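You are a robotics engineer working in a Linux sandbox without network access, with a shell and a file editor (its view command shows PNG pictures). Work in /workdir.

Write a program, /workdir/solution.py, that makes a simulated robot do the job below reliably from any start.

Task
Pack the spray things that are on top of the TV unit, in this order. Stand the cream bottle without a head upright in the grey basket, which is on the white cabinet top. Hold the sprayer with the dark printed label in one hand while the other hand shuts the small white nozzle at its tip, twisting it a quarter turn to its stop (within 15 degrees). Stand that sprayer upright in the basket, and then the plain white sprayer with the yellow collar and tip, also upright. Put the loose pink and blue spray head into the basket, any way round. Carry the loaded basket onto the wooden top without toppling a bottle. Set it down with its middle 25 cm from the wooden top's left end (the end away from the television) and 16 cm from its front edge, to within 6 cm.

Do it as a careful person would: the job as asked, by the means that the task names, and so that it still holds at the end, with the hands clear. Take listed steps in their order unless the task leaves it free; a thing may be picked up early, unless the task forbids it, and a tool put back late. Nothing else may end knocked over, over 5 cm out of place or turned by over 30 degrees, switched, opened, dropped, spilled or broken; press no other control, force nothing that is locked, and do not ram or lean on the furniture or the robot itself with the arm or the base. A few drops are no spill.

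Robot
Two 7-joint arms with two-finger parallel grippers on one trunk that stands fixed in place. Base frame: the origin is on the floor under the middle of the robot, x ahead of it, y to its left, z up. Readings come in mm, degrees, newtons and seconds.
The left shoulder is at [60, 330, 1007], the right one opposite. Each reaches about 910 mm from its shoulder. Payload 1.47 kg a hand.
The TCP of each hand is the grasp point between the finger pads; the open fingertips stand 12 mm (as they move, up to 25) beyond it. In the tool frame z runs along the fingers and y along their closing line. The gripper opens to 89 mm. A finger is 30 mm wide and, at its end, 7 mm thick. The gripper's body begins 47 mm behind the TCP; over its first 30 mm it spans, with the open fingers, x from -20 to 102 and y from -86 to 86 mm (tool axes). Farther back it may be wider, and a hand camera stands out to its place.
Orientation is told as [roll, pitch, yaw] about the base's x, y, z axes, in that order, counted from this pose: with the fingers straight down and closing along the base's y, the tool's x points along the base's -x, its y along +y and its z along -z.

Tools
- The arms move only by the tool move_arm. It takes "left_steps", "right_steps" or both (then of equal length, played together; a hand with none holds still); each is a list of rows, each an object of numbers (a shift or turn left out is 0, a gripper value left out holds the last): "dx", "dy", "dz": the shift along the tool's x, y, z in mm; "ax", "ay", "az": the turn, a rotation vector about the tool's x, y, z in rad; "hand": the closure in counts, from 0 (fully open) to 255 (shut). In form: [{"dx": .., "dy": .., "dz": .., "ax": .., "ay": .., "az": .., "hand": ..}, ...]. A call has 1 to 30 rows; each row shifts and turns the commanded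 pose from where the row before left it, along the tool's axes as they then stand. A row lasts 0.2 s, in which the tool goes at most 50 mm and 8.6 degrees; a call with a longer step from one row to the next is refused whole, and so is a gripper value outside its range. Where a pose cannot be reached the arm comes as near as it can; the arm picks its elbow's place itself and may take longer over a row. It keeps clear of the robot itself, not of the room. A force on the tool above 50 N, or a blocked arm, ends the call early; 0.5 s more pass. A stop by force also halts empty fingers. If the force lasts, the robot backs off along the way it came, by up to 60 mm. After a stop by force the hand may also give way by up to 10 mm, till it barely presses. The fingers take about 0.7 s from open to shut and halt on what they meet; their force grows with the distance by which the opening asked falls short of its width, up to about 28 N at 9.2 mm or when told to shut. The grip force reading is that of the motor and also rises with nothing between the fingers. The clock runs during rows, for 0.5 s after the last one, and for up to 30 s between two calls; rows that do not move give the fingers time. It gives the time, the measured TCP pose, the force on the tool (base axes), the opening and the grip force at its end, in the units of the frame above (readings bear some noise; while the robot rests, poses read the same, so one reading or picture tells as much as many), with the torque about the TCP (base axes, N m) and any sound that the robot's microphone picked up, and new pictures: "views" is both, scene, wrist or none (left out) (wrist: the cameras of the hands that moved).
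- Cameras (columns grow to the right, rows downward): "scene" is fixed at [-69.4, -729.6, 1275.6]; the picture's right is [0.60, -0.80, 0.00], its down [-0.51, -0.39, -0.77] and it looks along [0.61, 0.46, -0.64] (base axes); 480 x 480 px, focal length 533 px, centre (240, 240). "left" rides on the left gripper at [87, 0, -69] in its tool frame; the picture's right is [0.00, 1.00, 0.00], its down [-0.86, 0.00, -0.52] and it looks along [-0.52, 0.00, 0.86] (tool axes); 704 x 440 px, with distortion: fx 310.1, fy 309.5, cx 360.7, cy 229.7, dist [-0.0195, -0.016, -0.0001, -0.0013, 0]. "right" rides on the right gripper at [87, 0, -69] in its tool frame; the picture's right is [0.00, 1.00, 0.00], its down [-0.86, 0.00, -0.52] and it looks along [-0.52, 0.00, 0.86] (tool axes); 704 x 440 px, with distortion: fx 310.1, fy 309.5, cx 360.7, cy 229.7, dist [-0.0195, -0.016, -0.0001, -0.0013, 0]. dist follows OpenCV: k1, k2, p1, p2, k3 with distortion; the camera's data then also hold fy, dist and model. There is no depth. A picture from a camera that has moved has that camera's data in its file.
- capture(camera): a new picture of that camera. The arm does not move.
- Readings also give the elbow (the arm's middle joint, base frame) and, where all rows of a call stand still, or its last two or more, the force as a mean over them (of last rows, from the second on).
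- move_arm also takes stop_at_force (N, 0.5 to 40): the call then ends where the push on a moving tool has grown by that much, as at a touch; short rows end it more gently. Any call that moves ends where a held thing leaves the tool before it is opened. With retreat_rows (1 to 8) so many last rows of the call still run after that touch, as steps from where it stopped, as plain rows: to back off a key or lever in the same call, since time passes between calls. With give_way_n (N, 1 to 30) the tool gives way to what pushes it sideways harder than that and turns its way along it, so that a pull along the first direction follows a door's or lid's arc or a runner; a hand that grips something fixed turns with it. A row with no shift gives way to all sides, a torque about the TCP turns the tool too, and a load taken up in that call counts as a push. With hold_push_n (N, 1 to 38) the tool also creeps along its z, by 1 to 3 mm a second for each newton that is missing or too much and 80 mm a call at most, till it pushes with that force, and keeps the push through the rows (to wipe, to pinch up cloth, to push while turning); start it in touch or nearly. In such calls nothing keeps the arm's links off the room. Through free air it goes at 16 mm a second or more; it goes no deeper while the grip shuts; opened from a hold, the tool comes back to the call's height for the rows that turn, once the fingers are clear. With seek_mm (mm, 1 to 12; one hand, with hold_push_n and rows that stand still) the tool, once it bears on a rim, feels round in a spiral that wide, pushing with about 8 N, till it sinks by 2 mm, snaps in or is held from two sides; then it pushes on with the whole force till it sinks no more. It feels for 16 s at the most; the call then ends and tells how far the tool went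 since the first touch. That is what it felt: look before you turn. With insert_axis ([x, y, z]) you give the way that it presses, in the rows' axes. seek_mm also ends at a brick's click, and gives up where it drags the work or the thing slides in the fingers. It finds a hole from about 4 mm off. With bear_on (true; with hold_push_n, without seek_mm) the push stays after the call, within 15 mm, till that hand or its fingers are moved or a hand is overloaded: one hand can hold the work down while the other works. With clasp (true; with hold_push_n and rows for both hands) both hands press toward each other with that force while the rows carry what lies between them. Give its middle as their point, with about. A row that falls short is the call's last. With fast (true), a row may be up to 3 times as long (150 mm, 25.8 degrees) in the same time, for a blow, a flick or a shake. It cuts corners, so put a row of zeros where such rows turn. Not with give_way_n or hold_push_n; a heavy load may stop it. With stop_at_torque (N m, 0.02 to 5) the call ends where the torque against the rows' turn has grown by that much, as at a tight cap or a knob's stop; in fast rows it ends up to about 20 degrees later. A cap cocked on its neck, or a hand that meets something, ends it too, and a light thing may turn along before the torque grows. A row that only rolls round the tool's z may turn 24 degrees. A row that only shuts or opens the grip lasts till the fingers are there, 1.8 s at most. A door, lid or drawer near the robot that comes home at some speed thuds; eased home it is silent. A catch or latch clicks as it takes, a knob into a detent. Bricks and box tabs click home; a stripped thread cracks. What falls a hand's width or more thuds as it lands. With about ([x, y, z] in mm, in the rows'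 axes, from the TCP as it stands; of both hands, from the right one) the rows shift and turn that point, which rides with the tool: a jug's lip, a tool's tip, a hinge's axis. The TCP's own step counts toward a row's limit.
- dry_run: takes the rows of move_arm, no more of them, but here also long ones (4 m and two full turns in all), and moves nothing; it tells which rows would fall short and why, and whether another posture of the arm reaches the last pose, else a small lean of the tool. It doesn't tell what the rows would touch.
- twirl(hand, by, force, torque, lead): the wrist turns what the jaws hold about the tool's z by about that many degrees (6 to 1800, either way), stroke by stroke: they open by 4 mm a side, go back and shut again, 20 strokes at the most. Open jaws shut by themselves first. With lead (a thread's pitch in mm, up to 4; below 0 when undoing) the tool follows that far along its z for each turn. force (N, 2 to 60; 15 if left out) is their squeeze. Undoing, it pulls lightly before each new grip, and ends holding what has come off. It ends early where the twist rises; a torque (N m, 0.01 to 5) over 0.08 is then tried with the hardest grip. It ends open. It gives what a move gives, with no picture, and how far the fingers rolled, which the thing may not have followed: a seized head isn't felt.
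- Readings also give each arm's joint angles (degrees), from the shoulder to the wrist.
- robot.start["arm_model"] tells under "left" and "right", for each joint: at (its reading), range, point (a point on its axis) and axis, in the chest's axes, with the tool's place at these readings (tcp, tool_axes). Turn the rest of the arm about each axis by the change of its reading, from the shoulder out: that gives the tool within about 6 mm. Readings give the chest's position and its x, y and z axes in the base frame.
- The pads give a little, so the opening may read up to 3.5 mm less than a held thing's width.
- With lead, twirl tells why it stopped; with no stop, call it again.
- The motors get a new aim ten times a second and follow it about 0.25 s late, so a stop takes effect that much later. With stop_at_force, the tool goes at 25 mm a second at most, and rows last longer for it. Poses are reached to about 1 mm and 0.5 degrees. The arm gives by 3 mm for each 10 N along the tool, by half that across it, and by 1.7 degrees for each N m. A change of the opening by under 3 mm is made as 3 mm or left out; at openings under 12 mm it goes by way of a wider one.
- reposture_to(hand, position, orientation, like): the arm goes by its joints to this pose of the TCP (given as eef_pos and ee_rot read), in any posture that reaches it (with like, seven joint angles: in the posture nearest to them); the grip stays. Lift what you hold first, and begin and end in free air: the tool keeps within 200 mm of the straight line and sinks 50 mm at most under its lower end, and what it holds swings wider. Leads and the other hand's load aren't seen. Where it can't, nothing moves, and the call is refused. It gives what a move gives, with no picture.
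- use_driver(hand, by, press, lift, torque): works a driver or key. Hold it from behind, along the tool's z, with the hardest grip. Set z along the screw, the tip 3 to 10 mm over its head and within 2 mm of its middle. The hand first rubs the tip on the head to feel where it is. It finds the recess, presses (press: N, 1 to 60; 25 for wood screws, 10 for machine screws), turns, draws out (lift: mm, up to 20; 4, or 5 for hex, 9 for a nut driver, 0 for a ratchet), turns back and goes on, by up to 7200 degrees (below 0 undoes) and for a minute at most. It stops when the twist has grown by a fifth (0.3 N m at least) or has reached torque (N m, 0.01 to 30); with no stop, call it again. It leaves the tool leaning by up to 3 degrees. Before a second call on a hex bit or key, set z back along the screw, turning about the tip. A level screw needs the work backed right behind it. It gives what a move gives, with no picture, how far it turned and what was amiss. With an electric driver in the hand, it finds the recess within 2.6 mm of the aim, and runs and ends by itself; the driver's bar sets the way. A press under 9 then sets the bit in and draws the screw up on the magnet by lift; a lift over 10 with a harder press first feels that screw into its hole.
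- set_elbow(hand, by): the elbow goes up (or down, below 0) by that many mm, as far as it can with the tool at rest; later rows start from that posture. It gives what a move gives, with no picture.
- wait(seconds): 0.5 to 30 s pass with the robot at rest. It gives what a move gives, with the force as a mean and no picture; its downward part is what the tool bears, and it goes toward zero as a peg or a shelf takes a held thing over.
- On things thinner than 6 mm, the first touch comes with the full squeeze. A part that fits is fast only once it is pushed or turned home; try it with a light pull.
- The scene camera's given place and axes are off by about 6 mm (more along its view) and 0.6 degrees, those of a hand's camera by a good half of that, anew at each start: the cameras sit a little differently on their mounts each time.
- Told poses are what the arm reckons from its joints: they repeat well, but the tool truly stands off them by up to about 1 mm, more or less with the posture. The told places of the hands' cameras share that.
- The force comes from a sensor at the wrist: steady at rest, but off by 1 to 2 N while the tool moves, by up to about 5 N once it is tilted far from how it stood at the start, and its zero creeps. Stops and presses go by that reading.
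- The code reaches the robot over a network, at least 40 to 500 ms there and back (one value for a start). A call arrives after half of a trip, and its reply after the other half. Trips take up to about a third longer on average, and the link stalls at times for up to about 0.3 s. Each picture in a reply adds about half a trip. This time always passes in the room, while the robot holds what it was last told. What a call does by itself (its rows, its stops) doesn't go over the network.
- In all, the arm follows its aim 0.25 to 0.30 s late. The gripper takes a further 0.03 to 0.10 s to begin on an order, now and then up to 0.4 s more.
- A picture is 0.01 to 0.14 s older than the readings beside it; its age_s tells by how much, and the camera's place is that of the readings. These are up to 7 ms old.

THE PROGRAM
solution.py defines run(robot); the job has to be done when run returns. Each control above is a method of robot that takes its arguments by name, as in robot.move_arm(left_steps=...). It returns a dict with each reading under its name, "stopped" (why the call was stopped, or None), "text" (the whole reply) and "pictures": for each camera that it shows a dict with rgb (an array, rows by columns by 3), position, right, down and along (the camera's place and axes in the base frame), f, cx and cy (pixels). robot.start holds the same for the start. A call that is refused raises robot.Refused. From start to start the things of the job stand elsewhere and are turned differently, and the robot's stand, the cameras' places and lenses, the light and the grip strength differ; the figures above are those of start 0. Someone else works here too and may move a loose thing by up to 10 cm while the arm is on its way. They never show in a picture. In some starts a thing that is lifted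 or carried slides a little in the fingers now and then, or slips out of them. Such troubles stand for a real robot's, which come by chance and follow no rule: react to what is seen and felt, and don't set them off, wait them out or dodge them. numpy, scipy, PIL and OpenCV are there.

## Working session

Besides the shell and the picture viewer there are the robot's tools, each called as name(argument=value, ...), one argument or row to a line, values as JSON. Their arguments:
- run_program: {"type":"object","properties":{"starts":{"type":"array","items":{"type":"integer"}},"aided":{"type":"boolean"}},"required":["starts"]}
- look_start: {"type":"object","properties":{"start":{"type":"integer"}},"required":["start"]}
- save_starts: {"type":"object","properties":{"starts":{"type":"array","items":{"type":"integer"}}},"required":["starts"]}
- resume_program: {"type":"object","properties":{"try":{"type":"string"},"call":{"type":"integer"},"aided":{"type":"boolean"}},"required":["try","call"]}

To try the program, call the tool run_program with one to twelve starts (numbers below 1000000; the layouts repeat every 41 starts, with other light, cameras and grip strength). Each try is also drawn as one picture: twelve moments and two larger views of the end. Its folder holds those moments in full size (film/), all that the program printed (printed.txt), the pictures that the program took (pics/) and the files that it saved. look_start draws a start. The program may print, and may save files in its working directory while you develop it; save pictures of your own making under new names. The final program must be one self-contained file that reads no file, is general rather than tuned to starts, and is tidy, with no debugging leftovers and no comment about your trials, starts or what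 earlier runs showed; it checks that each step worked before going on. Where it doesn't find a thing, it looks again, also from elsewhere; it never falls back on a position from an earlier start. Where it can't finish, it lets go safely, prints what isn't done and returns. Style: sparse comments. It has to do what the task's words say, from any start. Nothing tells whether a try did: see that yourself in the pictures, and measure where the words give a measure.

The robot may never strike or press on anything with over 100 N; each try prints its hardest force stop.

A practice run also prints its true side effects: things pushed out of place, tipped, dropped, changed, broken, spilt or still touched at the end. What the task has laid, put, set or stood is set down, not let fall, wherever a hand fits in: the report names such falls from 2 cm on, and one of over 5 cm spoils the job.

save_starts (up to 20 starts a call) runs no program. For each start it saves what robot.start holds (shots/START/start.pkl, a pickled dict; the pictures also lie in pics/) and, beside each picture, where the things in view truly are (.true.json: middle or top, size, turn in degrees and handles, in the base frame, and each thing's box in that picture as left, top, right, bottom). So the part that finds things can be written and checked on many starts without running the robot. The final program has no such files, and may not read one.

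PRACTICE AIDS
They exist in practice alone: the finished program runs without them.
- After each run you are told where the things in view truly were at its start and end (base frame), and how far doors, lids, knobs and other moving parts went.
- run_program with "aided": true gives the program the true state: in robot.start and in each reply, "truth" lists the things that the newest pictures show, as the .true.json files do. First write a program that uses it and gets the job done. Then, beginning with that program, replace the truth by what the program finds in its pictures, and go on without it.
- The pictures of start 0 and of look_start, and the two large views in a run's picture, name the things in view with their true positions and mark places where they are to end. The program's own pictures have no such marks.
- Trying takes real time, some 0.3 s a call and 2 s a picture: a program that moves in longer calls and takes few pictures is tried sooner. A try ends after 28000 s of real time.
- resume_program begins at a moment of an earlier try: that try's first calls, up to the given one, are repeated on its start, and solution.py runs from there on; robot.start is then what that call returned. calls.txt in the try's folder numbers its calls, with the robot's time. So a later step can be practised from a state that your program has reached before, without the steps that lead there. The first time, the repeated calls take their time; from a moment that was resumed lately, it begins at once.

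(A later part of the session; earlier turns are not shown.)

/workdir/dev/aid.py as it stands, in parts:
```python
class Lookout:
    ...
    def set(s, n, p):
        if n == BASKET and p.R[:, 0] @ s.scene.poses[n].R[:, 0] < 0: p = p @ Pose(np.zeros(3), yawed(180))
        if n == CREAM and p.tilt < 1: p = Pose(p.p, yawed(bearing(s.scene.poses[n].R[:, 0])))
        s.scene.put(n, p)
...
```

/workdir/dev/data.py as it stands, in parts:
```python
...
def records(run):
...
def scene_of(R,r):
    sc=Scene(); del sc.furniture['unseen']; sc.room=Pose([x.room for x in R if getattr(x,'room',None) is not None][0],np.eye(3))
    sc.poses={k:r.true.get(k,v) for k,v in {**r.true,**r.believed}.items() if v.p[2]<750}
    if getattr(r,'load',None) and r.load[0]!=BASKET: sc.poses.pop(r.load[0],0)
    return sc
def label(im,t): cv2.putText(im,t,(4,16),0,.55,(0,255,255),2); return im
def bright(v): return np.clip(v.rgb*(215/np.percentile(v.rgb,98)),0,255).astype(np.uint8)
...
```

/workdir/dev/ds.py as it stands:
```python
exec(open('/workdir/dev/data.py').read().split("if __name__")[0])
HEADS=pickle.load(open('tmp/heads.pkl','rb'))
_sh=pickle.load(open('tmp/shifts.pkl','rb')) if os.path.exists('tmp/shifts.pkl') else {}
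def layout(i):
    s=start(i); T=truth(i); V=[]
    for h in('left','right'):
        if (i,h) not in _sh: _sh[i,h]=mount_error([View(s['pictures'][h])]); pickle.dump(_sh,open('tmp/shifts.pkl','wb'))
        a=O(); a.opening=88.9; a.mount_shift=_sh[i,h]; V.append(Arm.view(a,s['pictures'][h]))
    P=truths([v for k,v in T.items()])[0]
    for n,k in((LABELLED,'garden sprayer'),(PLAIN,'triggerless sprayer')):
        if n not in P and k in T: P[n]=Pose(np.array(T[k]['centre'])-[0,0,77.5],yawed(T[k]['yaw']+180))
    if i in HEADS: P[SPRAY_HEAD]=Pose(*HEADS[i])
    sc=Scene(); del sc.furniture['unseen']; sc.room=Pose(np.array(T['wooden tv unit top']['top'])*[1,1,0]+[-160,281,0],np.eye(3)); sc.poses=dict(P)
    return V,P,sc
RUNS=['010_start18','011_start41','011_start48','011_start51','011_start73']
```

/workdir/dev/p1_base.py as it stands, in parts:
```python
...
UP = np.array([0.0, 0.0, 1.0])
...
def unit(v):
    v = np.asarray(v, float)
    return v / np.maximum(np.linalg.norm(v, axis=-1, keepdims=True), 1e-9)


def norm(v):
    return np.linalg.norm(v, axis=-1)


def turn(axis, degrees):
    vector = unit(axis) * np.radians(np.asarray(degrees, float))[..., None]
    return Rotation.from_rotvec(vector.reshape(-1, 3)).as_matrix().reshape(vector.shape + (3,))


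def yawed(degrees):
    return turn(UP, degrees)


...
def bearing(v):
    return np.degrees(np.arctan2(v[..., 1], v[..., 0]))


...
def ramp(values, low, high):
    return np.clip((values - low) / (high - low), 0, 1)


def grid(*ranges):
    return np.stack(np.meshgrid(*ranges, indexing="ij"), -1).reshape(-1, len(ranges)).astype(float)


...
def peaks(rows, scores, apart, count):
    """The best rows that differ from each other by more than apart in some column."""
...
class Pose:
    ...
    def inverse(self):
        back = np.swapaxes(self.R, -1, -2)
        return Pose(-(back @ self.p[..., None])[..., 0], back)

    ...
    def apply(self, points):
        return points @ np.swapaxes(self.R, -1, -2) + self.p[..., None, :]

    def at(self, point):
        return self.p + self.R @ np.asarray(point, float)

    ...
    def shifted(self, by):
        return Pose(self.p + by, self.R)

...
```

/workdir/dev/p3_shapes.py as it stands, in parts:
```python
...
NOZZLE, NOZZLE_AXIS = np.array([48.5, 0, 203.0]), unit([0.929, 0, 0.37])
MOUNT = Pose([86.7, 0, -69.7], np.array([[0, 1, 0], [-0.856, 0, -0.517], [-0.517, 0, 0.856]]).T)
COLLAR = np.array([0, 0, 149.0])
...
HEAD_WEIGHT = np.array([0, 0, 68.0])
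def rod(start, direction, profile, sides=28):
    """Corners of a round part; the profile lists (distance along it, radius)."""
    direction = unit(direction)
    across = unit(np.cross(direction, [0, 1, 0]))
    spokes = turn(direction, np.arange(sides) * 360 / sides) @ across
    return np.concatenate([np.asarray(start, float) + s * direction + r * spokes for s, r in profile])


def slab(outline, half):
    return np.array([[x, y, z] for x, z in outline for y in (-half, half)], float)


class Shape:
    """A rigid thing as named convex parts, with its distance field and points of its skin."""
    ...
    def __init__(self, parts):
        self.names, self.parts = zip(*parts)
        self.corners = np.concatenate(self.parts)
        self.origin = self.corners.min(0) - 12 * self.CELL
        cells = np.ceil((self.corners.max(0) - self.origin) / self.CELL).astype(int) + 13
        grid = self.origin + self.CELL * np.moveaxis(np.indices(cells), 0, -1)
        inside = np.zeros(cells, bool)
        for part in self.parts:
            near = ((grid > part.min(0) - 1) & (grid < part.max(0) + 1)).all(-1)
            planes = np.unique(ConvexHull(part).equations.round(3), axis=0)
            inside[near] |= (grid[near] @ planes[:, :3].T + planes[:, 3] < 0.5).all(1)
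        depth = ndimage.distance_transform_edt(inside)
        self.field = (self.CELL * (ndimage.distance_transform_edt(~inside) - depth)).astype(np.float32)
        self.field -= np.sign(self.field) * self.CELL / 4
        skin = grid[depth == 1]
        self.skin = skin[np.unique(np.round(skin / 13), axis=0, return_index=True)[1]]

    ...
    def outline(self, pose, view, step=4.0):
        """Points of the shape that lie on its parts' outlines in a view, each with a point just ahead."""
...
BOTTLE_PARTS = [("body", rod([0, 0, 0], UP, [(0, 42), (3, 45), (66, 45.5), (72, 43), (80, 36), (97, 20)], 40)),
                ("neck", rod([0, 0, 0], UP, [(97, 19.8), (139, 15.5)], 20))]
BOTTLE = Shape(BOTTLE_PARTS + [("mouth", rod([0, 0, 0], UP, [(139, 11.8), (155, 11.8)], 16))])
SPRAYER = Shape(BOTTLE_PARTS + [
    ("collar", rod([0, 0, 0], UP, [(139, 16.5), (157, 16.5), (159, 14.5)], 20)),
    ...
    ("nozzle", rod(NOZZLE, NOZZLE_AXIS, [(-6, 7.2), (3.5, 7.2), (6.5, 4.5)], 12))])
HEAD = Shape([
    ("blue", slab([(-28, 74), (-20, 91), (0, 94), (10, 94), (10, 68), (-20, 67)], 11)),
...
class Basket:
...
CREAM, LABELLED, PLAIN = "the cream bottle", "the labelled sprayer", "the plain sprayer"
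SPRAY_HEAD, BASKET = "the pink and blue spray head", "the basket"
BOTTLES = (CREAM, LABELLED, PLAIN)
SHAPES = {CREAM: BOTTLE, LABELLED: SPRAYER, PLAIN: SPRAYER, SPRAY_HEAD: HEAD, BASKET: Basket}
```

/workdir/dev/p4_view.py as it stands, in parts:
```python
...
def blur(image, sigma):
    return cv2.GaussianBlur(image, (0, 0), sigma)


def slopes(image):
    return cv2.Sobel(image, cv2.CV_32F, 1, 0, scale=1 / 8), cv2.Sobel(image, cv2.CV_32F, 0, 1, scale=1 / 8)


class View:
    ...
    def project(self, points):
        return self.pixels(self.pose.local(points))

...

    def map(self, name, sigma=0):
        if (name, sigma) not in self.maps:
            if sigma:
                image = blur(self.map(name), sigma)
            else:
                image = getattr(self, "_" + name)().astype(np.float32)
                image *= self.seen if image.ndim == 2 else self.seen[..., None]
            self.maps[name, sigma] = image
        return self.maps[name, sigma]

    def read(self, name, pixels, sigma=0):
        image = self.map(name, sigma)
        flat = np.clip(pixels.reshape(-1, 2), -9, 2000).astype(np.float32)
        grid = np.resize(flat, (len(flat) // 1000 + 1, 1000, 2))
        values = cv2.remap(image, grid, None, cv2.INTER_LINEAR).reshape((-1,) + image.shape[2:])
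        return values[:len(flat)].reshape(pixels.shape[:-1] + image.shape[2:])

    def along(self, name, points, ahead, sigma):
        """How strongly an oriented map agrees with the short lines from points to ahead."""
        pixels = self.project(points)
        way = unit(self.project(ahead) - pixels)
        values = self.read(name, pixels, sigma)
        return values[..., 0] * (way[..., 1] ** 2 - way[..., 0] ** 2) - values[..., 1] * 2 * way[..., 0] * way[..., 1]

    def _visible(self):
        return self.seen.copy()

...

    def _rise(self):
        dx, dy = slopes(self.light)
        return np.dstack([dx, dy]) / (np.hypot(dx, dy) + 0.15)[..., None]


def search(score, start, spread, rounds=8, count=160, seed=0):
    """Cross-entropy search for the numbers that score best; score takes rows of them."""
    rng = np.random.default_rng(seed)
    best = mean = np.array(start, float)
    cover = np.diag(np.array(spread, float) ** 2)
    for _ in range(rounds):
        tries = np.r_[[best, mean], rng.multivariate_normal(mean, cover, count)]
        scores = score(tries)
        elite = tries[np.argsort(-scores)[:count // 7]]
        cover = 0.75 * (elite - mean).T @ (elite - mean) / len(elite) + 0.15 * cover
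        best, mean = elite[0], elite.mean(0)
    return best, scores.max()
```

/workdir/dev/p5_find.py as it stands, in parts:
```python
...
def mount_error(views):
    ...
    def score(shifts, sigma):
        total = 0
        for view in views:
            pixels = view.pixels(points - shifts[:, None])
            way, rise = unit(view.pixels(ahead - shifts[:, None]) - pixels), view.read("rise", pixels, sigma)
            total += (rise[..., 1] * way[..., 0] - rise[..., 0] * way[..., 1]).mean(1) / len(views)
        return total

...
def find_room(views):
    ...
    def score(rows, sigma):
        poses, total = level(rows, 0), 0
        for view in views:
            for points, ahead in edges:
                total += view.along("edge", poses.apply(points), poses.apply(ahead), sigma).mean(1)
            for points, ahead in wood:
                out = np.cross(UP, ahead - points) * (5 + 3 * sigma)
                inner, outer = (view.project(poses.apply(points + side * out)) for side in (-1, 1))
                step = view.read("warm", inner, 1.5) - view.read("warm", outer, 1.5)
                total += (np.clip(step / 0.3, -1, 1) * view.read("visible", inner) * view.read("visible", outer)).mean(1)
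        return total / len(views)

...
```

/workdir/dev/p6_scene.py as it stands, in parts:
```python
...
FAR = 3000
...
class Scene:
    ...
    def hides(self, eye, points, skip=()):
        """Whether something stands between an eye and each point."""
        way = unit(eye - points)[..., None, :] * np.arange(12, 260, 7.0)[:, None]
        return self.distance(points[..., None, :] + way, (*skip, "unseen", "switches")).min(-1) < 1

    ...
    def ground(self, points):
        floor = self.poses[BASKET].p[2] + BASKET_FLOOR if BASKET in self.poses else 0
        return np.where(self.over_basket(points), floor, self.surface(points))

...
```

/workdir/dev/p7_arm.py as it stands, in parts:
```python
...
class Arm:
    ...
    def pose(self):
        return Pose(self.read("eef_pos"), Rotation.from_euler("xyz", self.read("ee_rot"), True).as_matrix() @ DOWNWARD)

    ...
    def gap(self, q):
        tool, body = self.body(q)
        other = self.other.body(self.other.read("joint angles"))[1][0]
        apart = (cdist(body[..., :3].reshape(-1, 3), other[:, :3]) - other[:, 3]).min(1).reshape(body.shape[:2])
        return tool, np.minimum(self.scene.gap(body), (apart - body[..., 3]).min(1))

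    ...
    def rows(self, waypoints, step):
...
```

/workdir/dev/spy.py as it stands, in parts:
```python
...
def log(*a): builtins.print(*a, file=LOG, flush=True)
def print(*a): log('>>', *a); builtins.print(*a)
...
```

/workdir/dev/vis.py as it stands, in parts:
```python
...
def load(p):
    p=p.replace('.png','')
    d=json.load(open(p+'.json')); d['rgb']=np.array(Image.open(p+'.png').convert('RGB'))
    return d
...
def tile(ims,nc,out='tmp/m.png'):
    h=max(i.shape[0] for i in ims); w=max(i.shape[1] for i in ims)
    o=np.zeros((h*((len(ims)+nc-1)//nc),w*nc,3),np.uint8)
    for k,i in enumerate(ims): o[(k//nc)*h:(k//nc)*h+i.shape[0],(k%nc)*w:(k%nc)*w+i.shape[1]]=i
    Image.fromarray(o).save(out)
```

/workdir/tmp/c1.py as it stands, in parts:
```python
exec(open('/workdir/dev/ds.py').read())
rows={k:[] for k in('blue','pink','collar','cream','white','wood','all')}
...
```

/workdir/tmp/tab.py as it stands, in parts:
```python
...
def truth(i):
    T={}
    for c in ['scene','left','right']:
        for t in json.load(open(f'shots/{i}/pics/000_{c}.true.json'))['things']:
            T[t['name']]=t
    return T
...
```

View /workdir/tmp/m.png

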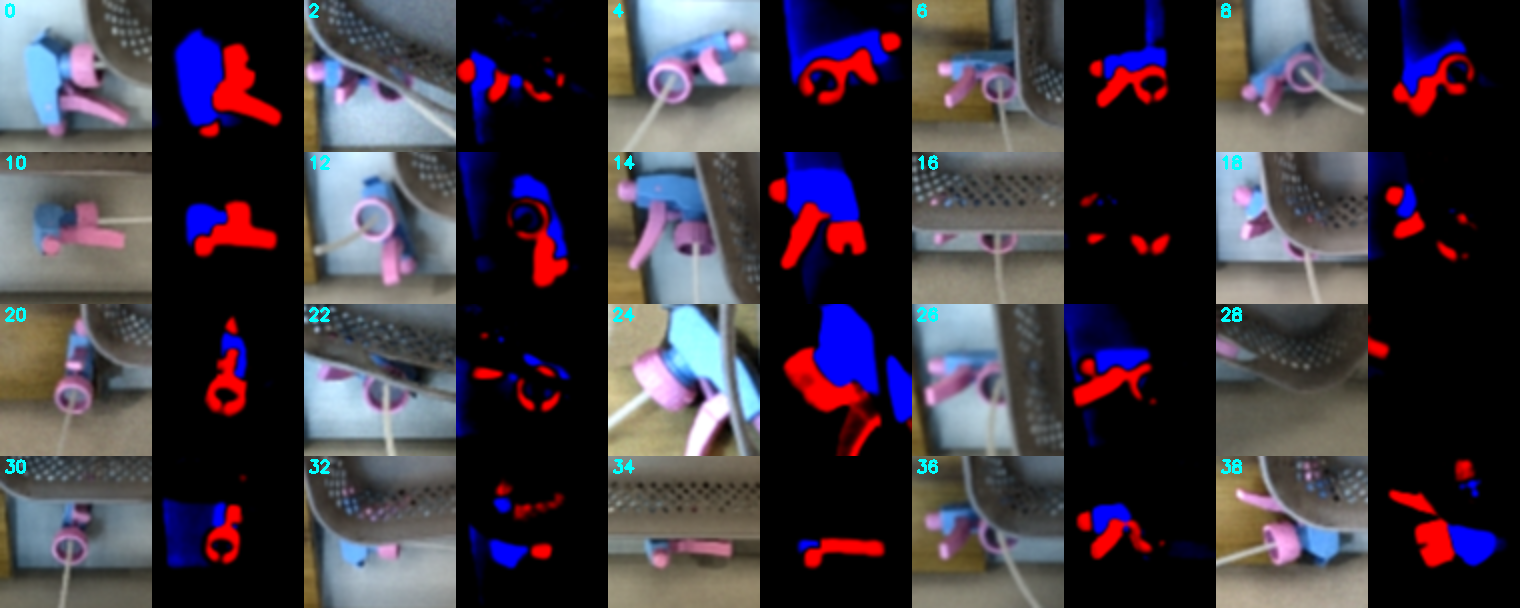

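```bash
cd /workdir && python3 - <<'E'
s=open('dev/p3_shapes.py').read()
old=s[s.index('SPRAYER = Shape(BOTTLE_PARTS'):s.index('HEAD = Shape([')]
new='''SPRAYER_PARTS = BOTTLE_PARTS + [
    ("yellow", rod([0, 0, 0], UP, [(139, 16.5), (157, 16.5), (159, 14.5)], 20)),
    ("head", rod([0, 0, 0], UP, [(159, 10), (170, 10)], 12)),
    ("head", slab([(-11.5, 170), (-11.5, 183), (0, 191), (14, 180), (11, 170)], 8.5)),
    ("head", slab([(0, 191), (40.5, 208), (45, 196), (14, 180)], 8.5)),
    ("head", slab([(3, 193), (-8, 193), (-19, 189), (-18, 187), (0, 190)], 7.5)),
    ("head", slab([(-19, 189), (-29, 181), (-38, 171), (-36.5, 170), (-18, 187)], 7.5))]
TIP = rod(NOZZLE, NOZZLE_AXIS, [(-6, 7.2), (3.5, 7.2), (6.5, 4.5)], 12)
SPRAYER, YELLOW_TIPPED = (Shape(SPRAYER_PARTS + [(colour, TIP)]) for colour in ("white", "yellow"))
'''
s=s.replace(old,new).replace("PLAIN: SPRAYER,","PLAIN: YELLOW_TIPPED,")
open('dev/p3_shapes.py','w').write(s)

s=open('dev/p4_view.py').read()
old=s[s.index('    def map(self'):s.index('    def read(self')]
new='''    def map(self, name, sigma=0):
        """A map by its name; "x slope" is the direction in which map x rises, longer at clear edges."""
        if (name, sigma) not in self.maps:
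            if sigma:
                image = blur(self.map(name), sigma)
            else:
                image = getattr(self, "_" + name.split()[0])().astype(np.float32)
                if name.endswith("slope"):
                    image = np.dstack(slopes(image))
                    image /= norm(image)[..., None] + (0.15 if name == "light slope" else 0.04)
                image *= self.seen if image.ndim == 2 else self.seen[..., None]
            self.maps[name, sigma] = image
        return self.maps[name, sigma]

'''
s=s.replace(old,new)
old=s[s.index('    def along(self'):s.index('    def _visible')]
new='''    def edges(self, points, ahead, sigma, hue=None):
        """How well edges follow the short lines from points to ahead; with a hue, more where it rises on their right."""
        pixels = self.project(points)
        x, y = np.moveaxis(unit(self.project(ahead) - pixels), -1, 0)
        edge = self.read("edge", pixels, sigma)
        along = edge[..., 0] * (y * y - x * x) - edge[..., 1] * 2 * x * y
        if hue is None:
            return along
        slope = self.read(hue + " slope", pixels, sigma)
        return 0.4 * along + 0.8 * (slope[..., 1] * x - slope[..., 0] * y)

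'''
s=s.replace(old,new)
old=s[s.index('    def _rise(self'):s.index('def search(')]
new='''    def _pale(self):
        return self.log[..., 2] - np.median(self.log[..., 2])

    def _yellow(self):
        red, green, blue = np.moveaxis(self.log, 2, 0)
        return ramp(green - blue - 2 * np.maximum(red - green, 0), 0.3, 1.0)

    def _pink(self):
        red, green, blue = np.moveaxis(self.log, 2, 0)
        return ramp(np.minimum(red - green, blue - green + 0.1), 0.06, 0.26) * ramp(red, 3.7, 4.1)

    def _blue(self):
        red, green, blue = np.moveaxis(self.log, 2, 0)
        return ramp(blue - red, 0.33, 0.65) * ramp(green - red, 0.05, 0.2)


'''
s=s.replace(old,new)
open('dev/p4_view.py','w').write(s)
s=open('dev/p5_find.py').read()
s=s.replace('view.read("rise", pixels, sigma)','view.read("light slope", pixels, sigma)').replace('view.along("edge", ','view.edges(')
open('dev/p5_find.py','w').write(s)
E
cat > dev/p9_things.py <<'E'


# ---------------------------------------------------------------- fitting outlines

BODY = np.array([0, 0, 40.0])


def outline_score(scene, name, pose, views, sigma, shape=None):
    """A score for poses near the given one: how well the outlines in sight fall on the pictures' edges."""
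    traces = []
    for view in views:
        points, ahead, owners = (shape or SHAPES[name]).outline(pose, view, 4 + sigma)
        shown = view.read("visible", view.project(pose.apply(points))) > 0.9
        shown[shown] = ~scene.hides(view.pose.p, pose.apply(points[shown]), (name,))
        hues = np.where(np.isin(owners, ("yellow", "pink", "blue")), owners, "pale")
        traces += [(view, hue, points[shown & (hues == hue)], ahead[shown & (hues == hue)]) for hue in set(hues[shown])]
    count = sum(len(trace[2]) for trace in traces)

    def score(poses):
        return sum((view.edges(poses.apply(points), poses.apply(ahead), sigma, hue).sum(-1)
                    for view, hue, points, ahead in traces), np.zeros(poses.p.shape[:-1])) / (count + 15)

    return score, count * (4 + sigma)


def fit(scene, name, pose, views, pivot, spread, sigmas=(3, 1.2, 0), shape=None):
    """The pose that best matches the views, within a spread of shifts (mm) and turns (degrees) of a pivot's frame."""
    start, spread, row = pivot.inverse @ pose, np.array(spread) + 1e-6, np.zeros(6)

    def moved(rows):
        return pivot @ Pose(rows[..., :3], Rotation.from_rotvec(rows[..., 3:], True).as_matrix()) @ start

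    for stage, sigma in enumerate(sigmas):
        score, _ = outline_score(scene, name, moved(row), views, sigma, shape)
        row, _ = search(lambda rows: score(moved(rows)) * (1 + sigma / 2) - 0.004 * norm(rows / spread) ** 2,
                        row, spread / 2.5 ** stage, rounds=6, count=14 * np.sum(spread > 0.01) + 20)
    return moved(row), float(score(moved(row)))


def fit_resting(scene, name, pose, views, reach=8, **options):
    if name in BOTTLES and pose.tilt < 1:
        return fit(scene, name, pose, views, Pose(pose.p, np.eye(3)), [reach, reach, 0, 0, 0, reach], **options)
    pivot = Pose(pose.at(HEAD_WEIGHT), np.eye(3))
    return fit(scene, name, pose, views, pivot, [reach, reach, reach / 3, 4, 4, reach], **options)


def body_spots(scene, views, spots, count):
    """The spots where a pale round body seems to stand out most."""
    spots = spots + (scene.ground(spots) + BODY[2] - spots[:, 2])[:, None] * UP
    spokes, total, weight = yawed(np.arange(0, 360, 22.5))[..., 0], 0, 0.7
    for view in views:
        sight = unit(spots - view.pose.p)
        across = unit(np.cross(sight, view.pose.R[:, 1]))[:, None]
        ring = spokes[:, :1] * across + spokes[:, 1:2] * np.cross(sight[:, None], across)
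        inner, outer = (view.project(spots[:, None] + radius * ring) for radius in (34, 60))
        shown = view.read("visible", inner, 2) * view.read("visible", outer, 2)
        total += (shown * np.clip((view.read("pale", inner, 2) - view.read("pale", outer, 2)) / 0.3, -1, 1)).mean(1)
        weight += shown.mean(1)
    return peaks(spots, total / weight, [55, 55, FAR], count)


def find_body(scene, name, views, spot):
    """A bottle without its head at a spot: upright if that matches well, else lying in the best direction."""
    best = fit_resting(scene, name, Pose(spot - BODY, np.eye(3)), views, shape=BOTTLE)
    if best[1] < 0.45:
        axes = yawed(np.arange(0, 360, 24)) @ turn([0, 1, 0], 90)
        fits = [fit_resting(scene, name, pose, views, sigmas=[3], shape=BOTTLE) for pose in Pose(spot - axes @ BODY + 5 * UP, axes)]
        lying = fit_resting(scene, name, max(fits, key=lambda each: each[1])[0], views, shape=BOTTLE)
        best = lying if lying[1] > best[1] + 0.04 else best
    return best


def likeness(name, pose, views):
    """How well the colours of collar, tip and label speak for this bottle and against the others."""
    def share(hue, points):
        pixels = [view.project(pose.apply(points)) for view in views]
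        shown = [view.read("visible", each).sum() for view, each in zip(views, pixels)]
        return sum(view.read(hue, each).sum() for view, each in zip(views, pixels)) / (sum(shown) + 1)

    collar = ramp(share("yellow", rod(COLLAR, UP, [(-5, 14), (5, 14)])), 0.03, 0.2) - 0.5
    tip = ramp(share("yellow", rod(NOZZLE, NOZZLE_AXIS, [(-2, 3), (2, 3)], 6)), 0.1, 0.4) - 0.5
    return {CREAM: -collar, LABELLED: collar - tip - 0.5, PLAIN: collar + tip - 0.5}[name]


def as_bottle(scene, name, body, views):
    """A body's pose turned about its own axis so that the named bottle's head matches too."""
    if name != CREAM:
        turns = body @ Pose(np.zeros(3), yawed(np.arange(0, 360, 15)))
        body = max(turns, key=lambda pose: outline_score(scene, name, pose, views, 1.5)[0](pose))
    return fit_resting(scene, name, body, views, 4, sigmas=(1.5, 0))
E
cat > tmp/b1.py <<'E'
exec(open('/workdir/dev/ds.py').read())
np.set_printoptions(precision=2)
for i in map(int,sys.argv[1:]):
    V,P,sc=layout(i); t=time.time()
    for n in BOTTLES+(SPRAY_HEAD,): sc.poses.pop(n,0)
    spots=sc.room.apply(grid(np.arange(-30,280,8),np.arange(-600,520,8),[0]))
    S=body_spots(sc,V,spots,6); out=''
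    for s in S:
        n=min(BOTTLES,key=lambda n:norm(P[n].p[:2]-s[:2]) if n in P else 1e9); d=norm(P[n].p[:2]-s[:2])
        b,q=fit_resting(sc,CREAM,Pose(s-BODY,np.eye(3)),V,shape=BOTTLE)
        if d<30:
            p,q2=as_bottle(sc,n,b,V)
            out+=' | %s d%d q%.2f e%.1f q%.2f e%.1f/%.0f L%s'%(n[4:7],d,q,norm(b.p-P[n].p),q2,*p.gap(P[n]),[round(likeness(m,p,V),1) for m in BOTTLES])
        else: out+=' | x%.2f'%q
    print(i,'%.1fs'%(time.time()-t),out.replace('np.float32','').replace('np.float64',''),flush=True)
E
python3 tmp/b1.py 0 1 2 3 4 5
```

```text
0 1.4s  | x0.60 | lab d14 q0.45 e7.6 q0.59 e6.0/4 L[(-0.5), (0.5), (-0.5)] | cre d15 q0.36 e7.3 q0.37 e6.9/13 L[(0.5), (-0.5), (-1.5)] | x0.13 | x0.17 | x0.12
1 2.0s  | lab d2 q0.41 e3.9 q0.54 e3.7/1 L[(-0.5), (0.5), (-0.5)] | pla d2 q0.46 e7.0 q0.58 e4.4/0 L[(-0.5), (-0.5), (0.5)] | cre d14 q0.34 e5.0 q0.35 e4.8/9 L[(0.5), (-0.5), (-1.5)] | x0.18 | x0.17 | x0.14
2 2.2s  | lab d8 q0.34 e3.8 q0.45 e2.2/1 L[(-0.5), (0.5), (-0.5)] | pla d29 q0.46 e5.9 q0.54 e4.2/30 L[(-0.5), (0.5), (-0.5)] | cre d4 q0.31 e3.3 q0.31 e3.5/3 L[(0.5), (-0.5), (-1.5)] | x0.18 | x0.15 | x0.16
3 2.4s  | lab d3 q0.27 e6.1 q0.33 e2.4/3 L[(-0.5), (0.5), (-0.5)] | pla d6 q0.39 e7.2 q0.50 e2.8/2 L[(-0.5), (-0.5), (0.5)] | cre d4 q0.32 e6.0 q0.32 e5.6/6 L[(0.5), (-0.5), (-1.5)] | x0.14 | x0.13 | x0.18
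4 1.6s  | x0.18 | cre d15 q0.34 e3.6 q0.34 e3.7/0 L[(0.5), (-0.5), (-1.5)] | pla d13 q0.45 e2.7 q0.66 e3.2/1 L[(-0.5), (-0.5), (0.5)] | lab d7 q0.37 e3.6 q0.53 e2.8/1 L[(-0.5), (0.5), (-0.5)] | x0.18 | x0.24
5 1.7s  | lab d19 q0.32 e5.9 q0.53 e4.1/1 L[(-0.5), (0.5), (-0.5)] | pla d4 q0.51 e9.2 q0.52 e9.4/26 L[(0.5), (-0.5), (-1.5)] | cre d14 q0.35 e6.7 q0.35 e6.6/7 L[(0.5), (-0.5), (-1.5)] | x0.20 | x0.13 | x0.09
```

```bash
cd /workdir && cat >> dev/ds.py <<'E'
def overlay(v,name,poses,size=200,s=2,cols=((0,255,0),(255,0,0)),shape=None,centre=None,out=None):
    sh=shape or SHAPES[name]; im=cv2.resize(bright(v),None,fx=s,fy=s,interpolation=cv2.INTER_CUBIC)
    for p,c in zip(poses,cols):
        pts=p.apply(sh.outline(p,v,4)[0]) if name!=BASKET else p.apply(Basket.rim)
        for q in (v.project(pts)+.5)*s-.5:
            if abs(q).max()<5000: cv2.circle(im,(int(round(q[0])),int(round(q[1]))),0 if s<2.5 else 1,c,-1)
    c=v.project(poses[0].at(centre if centre is not None else [0,0,40 if name==SPRAY_HEAD else 90]))*s
    c=np.clip(c,0,v.size*s)
    im=cv2.getRectSubPix(im,(int(size*s),int(size*s)),tuple(map(float,c)))
    return im if out is None else cv2.resize(im,(out,out),interpolation=cv2.INTER_AREA)
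E
cat > tmp/b2.py <<'E'
exec(open('/workdir/dev/ds.py').read())
np.set_printoptions(precision=1)
ims=[]
for run in RUNS:
    R=records(run)
    for r in R:
        if not getattr(r,'believed',None) and 'survey' not in r.why: continue
        sc=scene_of(R,r); out=''
        for n in BOTTLES:
            if n not in r.true or n not in sc.poses or (r.other and r.other[0]==n) or (r.load and r.load[0]==BASKET): continue
            T=r.true[n]
            if T.tilt<1: T=Pose(T.p,yawed(bearing(T.R[:,0])))
            f,L=outline_score(sc,n,T,[r.view],0)
            if L<250: continue
            p,q=fit_resting(sc,n,T.shifted([3,-3,0]),[r.view])
            out+=' | %s L%d q%.2f/%.2f e%s %.0f'%(n[4:7],L,f(T),q,(p.p-T.p)[:2],p.gap(T)[1]*(n!=CREAM))
            if run==sys.argv[1] and r.why.endswith(('close_on','survey')) and len(ims)<12: ims.append(label(overlay(r.view,n,[p,T],190),'%d %s'%(r.n,n[4:7])))
        if out and run in sys.argv[1:]: print(run[9:],r.n,r.cam[0],r.why[-14:],out,flush=True)
tile(ims,4)
E
sed -i 's/^for run in RUNS:/for run in sys.argv[1:]:/' tmp/b2.py; python3 tmp/b2.py 011_start51 010_start18
```

```text
51 2 l survey  | cre L456 q0.26/0.51 e[-3.7 -5.3] 0
51 4 r survey  | cre L740 q0.35/0.55 e[-3.7  4.5] 0 | lab L796 q0.46/0.59 e[-3.1  1.3] 1 | pla L816 q0.49/0.58 e[-2.9  0. ] 2
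51 6 l survey/around  | cre L364 q0.14/0.55 e[-3.6 -4.5] 0
51 12 l close_on  | cre L640 q0.41/0.43 e[ 0.3 -0.9] 0 | lab L880 q0.35/0.51 e[-1.1 -3.7] 1 | pla L320 q0.29/0.49 e[-2.2 -6.9] 7
51 14 l close_on  | cre L624 q0.44/0.46 e[ 0.3 -0.5] 0 | lab L696 q0.26/0.51 e[-0.8 -4.5] 1
51 25 l find  | cre L644 q0.45/0.46 e[0.4 0.2] 0
51 29 r close_on  | lab L640 q0.66/0.67 e[-0.5  0.1] 1 | pla L564 q0.40/0.56 e[-2.2 -4.1] 5
51 38 l shut_nozzle  | pla L800 q0.32/0.49 e[  3.2 -13.9] 1
51 66 r set_down  | cre L568 q0.22/0.20 e[ 10.6 -10. ] 0
51 71 r find  | cre L520 q0.32/0.36 e[ 1.6 -1.6] 0 | lab L644 q0.59/0.70 e[0.5 2. ] 1
51 73 r close_on  | pla L644 q0.66/0.68 e[-0.4  0.3] 1
51 79 r set_down  | cre L376 q0.47/0.56 e[1.8 0.1] 0 | lab L884 q0.63/0.65 e[0.6 0.3] 1
51 84 r find  | cre L392 q0.45/0.60 e[2.9 1.5] 0 | lab L768 q0.49/0.58 e[1.5 1.5] 1 | pla L644 q0.55/0.65 e[-1.3 -0.8] 1
51 96 l set_down  | cre L264 q0.17/0.54 e[-4.   0.4] 0 | lab L952 q0.25/0.45 e[-5.9  2. ] 6 | pla L280 q0.11/0.47 e[-5.5  0.2] 7
51 101 l find  | cre L456 q0.09/0.27 e[-8.5  0.3] 0 | lab L852 q0.36/0.53 e[-5.5  2.1] 1 | pla L272 q0.04/0.43 e[-6.2 -0.9] 1
51 105 r asket/close_on  | cre L660 q0.26/0.39 e[ 3.2 -1.2] 0 | lab L696 q0.42/0.55 e[2.3 0.4] 3 | pla L640 q0.44/0.52 e[ 0.1 -2.4] 5
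51 107 r asket/close_on  | cre L432 q0.14/0.21 e[ 4.  -2.5] 0 | pla L272 q0.22/0.46 e[ 1.5 -3.5] 0
51 120 r deliver/find  | cre L672 q0.12/0.22 e[ 4.1 -1.8] 0 | lab L664 q0.24/0.37 e[ 2.6 -0.9] 0 | pla L580 q0.31/0.42 e[ 0.4 -3.5] 3
51 122 r review/around  | cre L732 q0.00/0.24 e[6.  1.1] 0 | lab L712 q0.37/0.44 e[1.3 2.4] 0 | pla L756 q0.46/0.47 e[ 0.3 -0.2] 0
18 2 l survey  | cre L640 q0.23/0.39 e[-3.  -4.1] 0
18 4 r survey  | cre L736 q0.21/0.41 e[ 1.6 10.1] 0 | lab L792 q0.37/0.65 e[0.9 5.4] 1 | pla L804 q0.49/0.62 e[1.1 4.7] 0
18 6 l survey/around  | cre L692 q0.30/0.46 e[-2.4 -3.2] 0 | lab L592 q0.29/0.51 e[-3.  -3.2] 2
18 9 l survey/around  | cre L608 q0.31/0.41 e[-0.5  1.8] 0
18 12 l close_on  | cre L636 q0.40/0.44 e[ 1.3 -0.3] 0 | lab L872 q0.37/0.47 e[-0.6 -3.9] 1 | pla L364 q0.21/0.48 e[-2.7 -4.1] 5
18 14 l close_on  | cre L628 q0.35/0.45 e[ 1.8 -0.7] 0 | lab L776 q0.31/0.43 e[-0.7 -3.9] 1
18 20 l set_down  | lab L296 q0.28/0.49 e[-1.8 -4.3] 4
18 25 l find  | cre L644 q0.40/0.52 e[ 1.6 -1. ] 0 | lab L300 q0.33/0.55 e[-1.8 -4.6] 2
18 29 r close_on  | lab L660 q0.49/0.65 e[0.2 2.5] 0 | pla L596 q0.54/0.55 e[-0.3  0.3] 4
18 37 r shut_nozzle  | cre L364 q0.07/0.20 e[ 4.3 -6.5] 0
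18 38 l shut_nozzle  | pla L848 q0.19/0.25 e[ 3.  -6.4] 2
18 66 r set_down  | cre L552 q0.15/0.30 e[4.9 1.5] 0
18 71 r find  | cre L540 q0.11/0.31 e[ 4.  -0.1] 0 | lab L640 q0.34/0.65 e[1.7 3.2] 0
18 73 r close_on  | pla L660 q0.47/0.66 e[0.5 2.5] 0
18 79 r set_down  | lab L484 q0.33/0.56 e[-0.7  3.3] 1
18 84 r find  | cre L304 q0.45/0.53 e[1.1 1.9] 0 | lab L492 q0.25/0.61 e[0.3 4.2] 2 | pla L656 q0.28/0.64 e[-2.2  2.4] 1
18 87 r asket/close_on  | cre L428 q0.16/0.36 e[2.  6.2] 0 | lab L948 q0.23/0.55 e[1.4 4. ] 0 | pla L576 q0.33/0.61 e[-1.1  4.7] 4
18 89 r asket/close_on  | cre L336 q0.21/0.36 e[-1.   6.2] 0 | lab L492 q0.12/0.41 e[-0.7  5.8] 6 | pla L308 q0.20/0.59 e[-3.2  5.6] 1
18 101 r find  | cre L428 q0.17/0.39 e[1.1 6.2] 0 | lab L944 q0.22/0.56 e[0.4 4.5] 0 | pla L588 q0.39/0.64 e[-1.1  3.6] 4
18 102 r find  | cre L428 q0.16/0.40 e[1.2 6.1] 0 | lab L944 q0.21/0.56 e[0.5 4.7] 0 | pla L584 q0.39/0.64 e[-1.3  3.6] 4
18 115 l set_down  | cre L560 q0.10/0.27 e[ 1.7 -2.9] 0 | lab L708 q0.28/0.35 e[1.3 0.7] 0 | pla L720 q0.30/0.33 e[2.  1.1] 2
18 120 l find  | cre L636 q0.26/0.36 e[ 0.5 -6.1] 0 | lab L916 q0.28/0.33 e[-0.8 -1.6] 2 | pla L684 q0.36/0.38 e[1.7 1.4] 2
18 123 r asket/close_on  | cre L440 q0.15/0.39 e[1.  6.3] 0 | lab L944 q0.21/0.54 e[0.3 4.4] 0 | pla L572 q0.40/0.64 e[-1.4  3.3] 3
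18 125 r asket/close_on  | cre L336 q0.24/0.33 e[-1.9  6.1] 0 | lab L492 q0.19/0.40 e[-2.9  5.8] 1 | pla L308 q0.20/0.63 e[-4.   3.8] 1
18 137 r deliver/find  | cre L404 q0.01/0.28 e[ 4.6 -2.6] 0 | lab L944 q0.19/0.46 e[ 3.1 -2. ] 0 | pla L524 q0.18/0.39 e[3.3 1.6] 2
18 139 r review/around  | cre L556 q0.13/0.21 e[ 2.6 -2.1] 0 | lab L812 q0.18/0.50 e[5.2 0.1] 0 | pla L624 q0.23/0.41 e[2.4 2.3] 0
```

View /workdir/tmp/m.png

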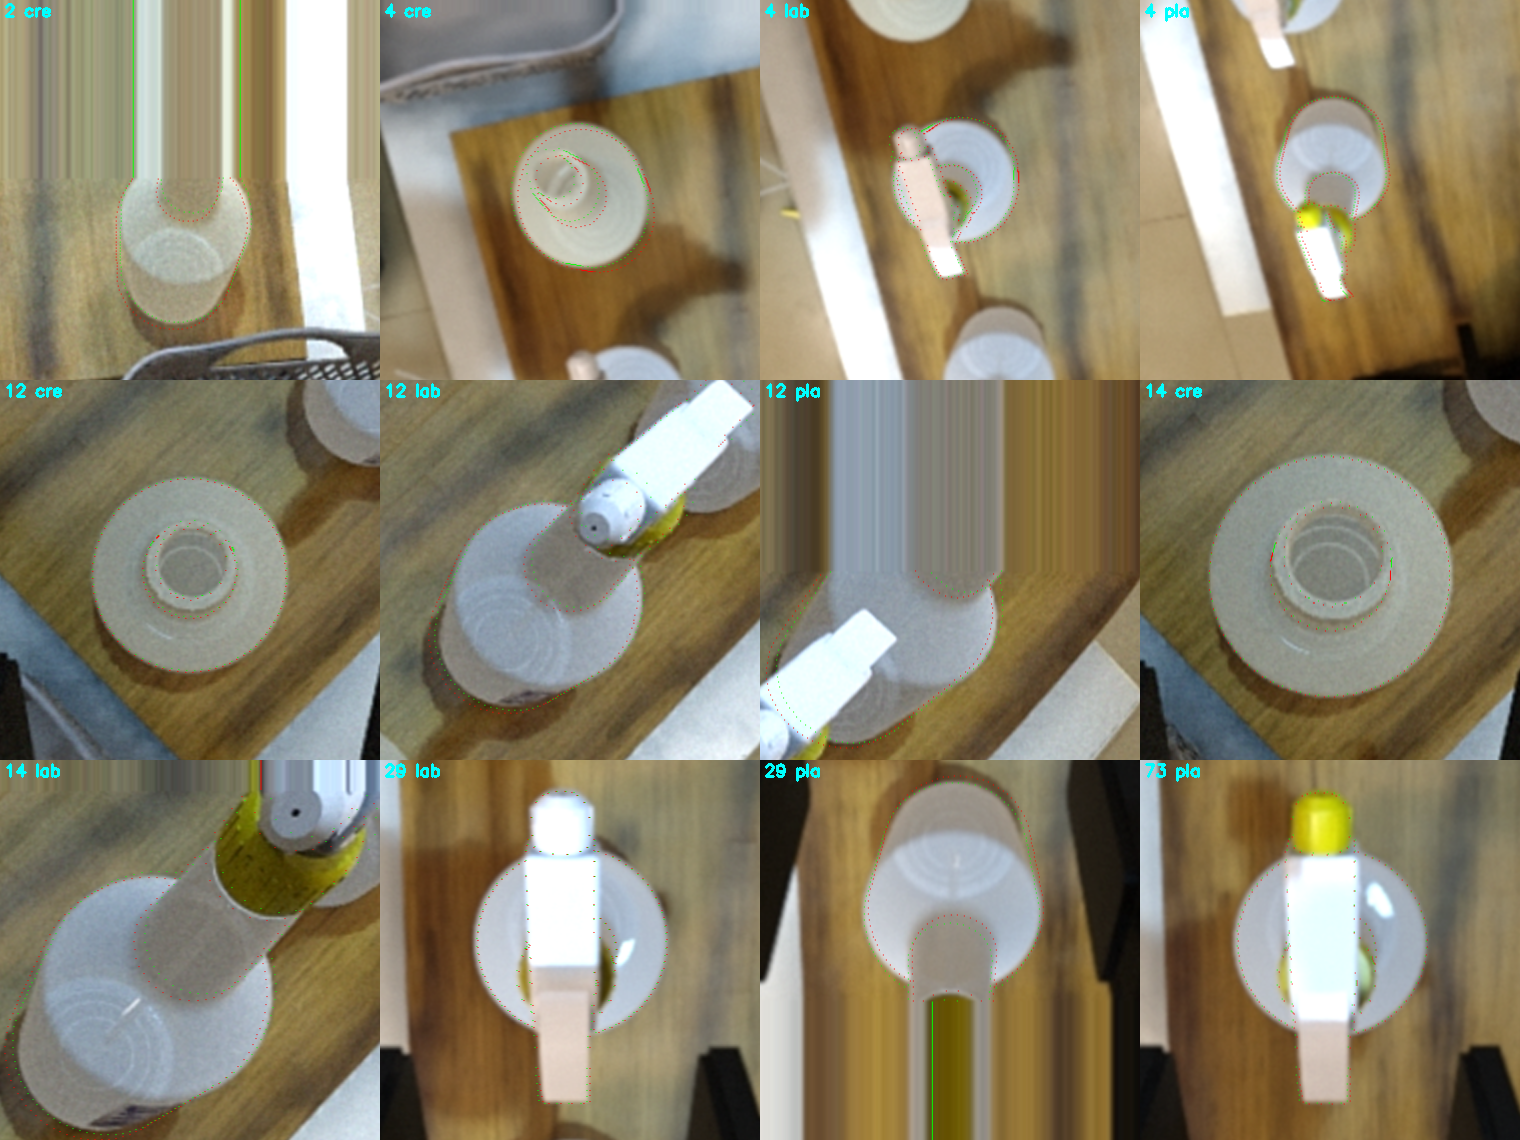

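```bash
cd /workdir && cat > tmp/b3.py <<'E'
exec(open('/workdir/dev/ds.py').read())
np.set_printoptions(precision=2)
for run in RUNS:
    R=records(run)
    for cam in('left','right'):
        items=[]
        for r in R:
            if r.cam!=cam or not getattr(r,'believed',None) or (r.load and r.load[0]==BASKET): continue
            sc=scene_of(R,r)
            for n in BOTTLES:
                if n not in r.true or n not in sc.poses or (r.other and r.other[0]==n) or r.true[n].p[2]<435: continue
                T=r.true[n]; T=Pose(T.p,yawed(bearing(T.R[:,0])))
                pts,ah,ow=SHAPES[n].outline(T,r.view); W,A=T.apply(pts),T.apply(ah)
                ok=(r.view.read('visible',r.view.project(W))>.9)&~sc.hides(r.view.pose.p,W,(n,))&(ow!='yellow')
                if ok.sum()>50: items.append((r.view,W[ok],A[ok]))
        def score(rows,sg,mask):
            rows=rows*mask; tot=0
            D=Pose(rows[:,:3],Rotation.from_rotvec(rows[:,3:6],True).as_matrix())
            for v,W,A in items:
                M=(v.pose@D.inverse@v.pose.inverse)@Pose(rows[:,6:]*UP,np.eye(3))
                tot=tot+v.edges(M.apply(W),M.apply(A),sg,'pale').mean(1)
            return tot/len(items)
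        out=''
        for mask in ([1,1,1,1,1,1,0],[0,0,0,1,1,1,1]):
            mask=np.array(mask); x=np.zeros(7); sp=np.array([2,2,3,.3,.3,.3,3])
            for sg,k in((2,1),(0,.4),(0,.15)): x,q=search(lambda z:score(z,sg,mask),x,sp*k,count=120)
            out+=' | %s q%.2f'%(x*mask,q)
        v=items[0][0]
        print(run[9:],cam[0],len(items),'fingers',v.pose.R.T@(v.pose.p-(v.tool@MOUNT).p),'q0 %.2f'%score(np.zeros((1,7)),0,1)[0],out,flush=True)
E
python3 tmp/b3.py
```

```text
18 l 11 fingers [-0.36  0.29 -3.05] q0 0.34  | [ 2.69 -0.13 -0.31 -0.22 -0.61 -0.33  0.  ] q0.43 | [ 0.   -0.   -0.   -0.23  0.07 -0.37  3.73] q0.43
18 r 9 fingers [3.15 3.07 1.51] q0 0.30  | [-0.73  1.3   2.35 -0.24  0.15  0.16 -0.  ] q0.43 | [-0.   -0.    0.   -0.57  0.01 -0.05  2.28] q0.42
41 l 6 fingers [2.16 0.33 2.85] q0 0.22  | [ 2.96  0.75  1.48 -0.37 -0.49 -0.53  0.  ] q0.40 | [-0.    0.   -0.   -0.33  0.1  -0.15  4.1 ] q0.39
41 r 9 fingers [ 4.14 -3.3  -1.72] q0 0.41  | [-1.35  1.87  2.21  0.52  0.47  0.2   0.  ] q0.44 | [ 0.   -0.   -0.    0.04  0.19 -0.12  2.05] q0.43
48 l 6 fingers [-1.28 -1.28 -1.86] q0 0.27  | [ 1.35 -3.34  3.34 -1.14  0.4  -0.25  0.  ] q0.49 | [ 0.   -0.    0.   -0.41  0.54 -0.17  5.54] q0.47
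48 r 11 fingers [0.45 3.18 0.88] q0 0.36  | [ 1.85  3.04  1.31  0.8  -0.27 -0.24 -0.  ] q0.40 | [-0.    0.    0.    0.14  0.09 -0.06  2.93] q0.37
51 l 9 fingers [-2.14 -0.97  1.59] q0 0.33  | [ 0.72 -0.98  0.42 -0.41 -0.38 -0.28  0.  ] q0.48 | [-0.    0.    0.   -0.24 -0.23 -0.3   1.91] q0.49
51 r 9 fingers [ 5.47 -4.56  3.56] q0 0.39  | [ 1.15  1.24 -0.16  0.32 -0.32 -0.79  0.  ] q0.42 | [-0.    0.    0.    0.04 -0.04 -0.69  0.58] q0.42
73 l 1 fingers [-1.73  2.24 -5.76] q0 0.21  | [-9.94  4.57 -3.32 -1.03  0.97 -0.97  0.  ] q0.49 | [-0.   -0.    0.   -1.44 -0.09 -0.97 -5.4 ] q0.47
73 r 4 fingers [2.62 2.95 4.27] q0 0.43  | [-3.76 -2.54  1.62 -0.45  1.37  0.03  0.  ] q0.57 | [ 0.   -0.    0.    0.04  0.5  -0.5   3.25] q0.54
```

```bash
cd /workdir && cat > tmp/b4.py <<'E'
exec(open('/workdir/dev/ds.py').read())
np.set_printoptions(precision=1)
ims=[];top=[]
for run in RUNS[:4]:
    R=records(run)
    for r in R:
        if r.why.endswith('shut_nozzle'):
            T=r.true[LABELLED]
            (ims if r.cam=='left' else top).append(overlay(r.view,LABELLED,[T],190 if r.cam=='right' else 150,s=3,cols=[(255,0,0)],centre=[25,0,190] if r.cam=='right' else [10,0,175],out=390))
            b=Pose(*r.other[1:]) if r.other else r.view.tool@Pose(*r.load[1:])
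            print(run,r.cam,(b.inverse@T).p,b.gap(T)[1],r.truth['triggerless white spray head nozzle'])
tile(ims+top,4)
E
python3 tmp/b4.py | cut -c1-220; cat runs/011_start51/pics/002_left.json
```

```text
010_start18 right [-0.9  1.4  0.7] 0.42796370105138526 {'name': 'triggerless white spray head nozzle', 'centre': [546.0, -72.0, 690.0], 'handles': [[546.0, -72.0, 691.0]], 'moves': 'turns', 'axis': [0.32, 0.88, 0.37], 'p
010_start18 left [-0.1  1.5  0.7] 0.36798003650321526 {'name': 'triggerless white spray head nozzle', 'centre': [546.0, -72.0, 690.0], 'handles': [[546.0, -72.0, 691.0]], 'moves': 'turns', 'axis': [0.32, 0.88, 0.37], 'pi
011_start41 right [-1.5 -0.8  1.4] 0.6579657860623029 {'name': 'triggerless white spray head nozzle', 'centre': [546.0, -73.0, 691.0], 'handles': [[547.0, -72.0, 691.0]], 'moves': 'turns', 'axis': [0.32, 0.88, 0.36], 'pi
011_start41 left [-1.8 -0.4  1.7] 0.6782970618727402 {'name': 'triggerless white spray head nozzle', 'centre': [546.0, -73.0, 691.0], 'handles': [[547.0, -73.0, 691.0]], 'moves': 'turns', 'axis': [0.32, 0.88, 0.36], 'piv
011_start48 right [-1.6  1.1  0.6] 0.45362491359040735 {'name': 'triggerless white spray head nozzle', 'centre': [496.0, -203.0, 690.0], 'handles': [[496.0, -202.0, 690.0]], 'moves': 'turns', 'axis': [0.32, 0.88, 0.36], 
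011_start48 left [-0.9  1.3  0.8] 0.39209551492188843 {'name': 'triggerless white spray head nozzle', 'centre': [496.0, -203.0, 690.0], 'handles': [[496.0, -202.0, 690.0]], 'moves': 'turns', 'axis': [0.32, 0.87, 0.36], '
011_start51 right [-0.2 -0.7  0.4] 0.5220590805701517 {'name': 'triggerless white spray head nozzle', 'centre': [546.0, -153.0, 690.0], 'handles': [[547.0, -152.0, 691.0]], 'moves': 'turns', 'axis': [0.32, 0.88, 0.36], '
011_start51 left [ 0.3 -0.7  0.3] 0.5323908744801651 {'name': 'triggerless white spray head nozzle', 'centre': [546.0, -153.0, 691.0], 'handles': [[547.0, -152.0, 691.0]], 'moves': 'turns', 'axis': [0.32, 0.88, 0.36], 'p
{"position": [676.3, 140.0, 937.9], "right": [-0.9934, 0.1142, 0.0003], "down": [0.1142, 0.9933, 0.0179], "along": [0.0018, 0.0178, -0.9998], "f": 310.1, "cx": 360.7, "cy": 229.7, "fy": 309.5, "dist": [-0.0195, -0.016, -0.0001, -0.0013, 0], "model": "radial", "age_s": 0.05}
```

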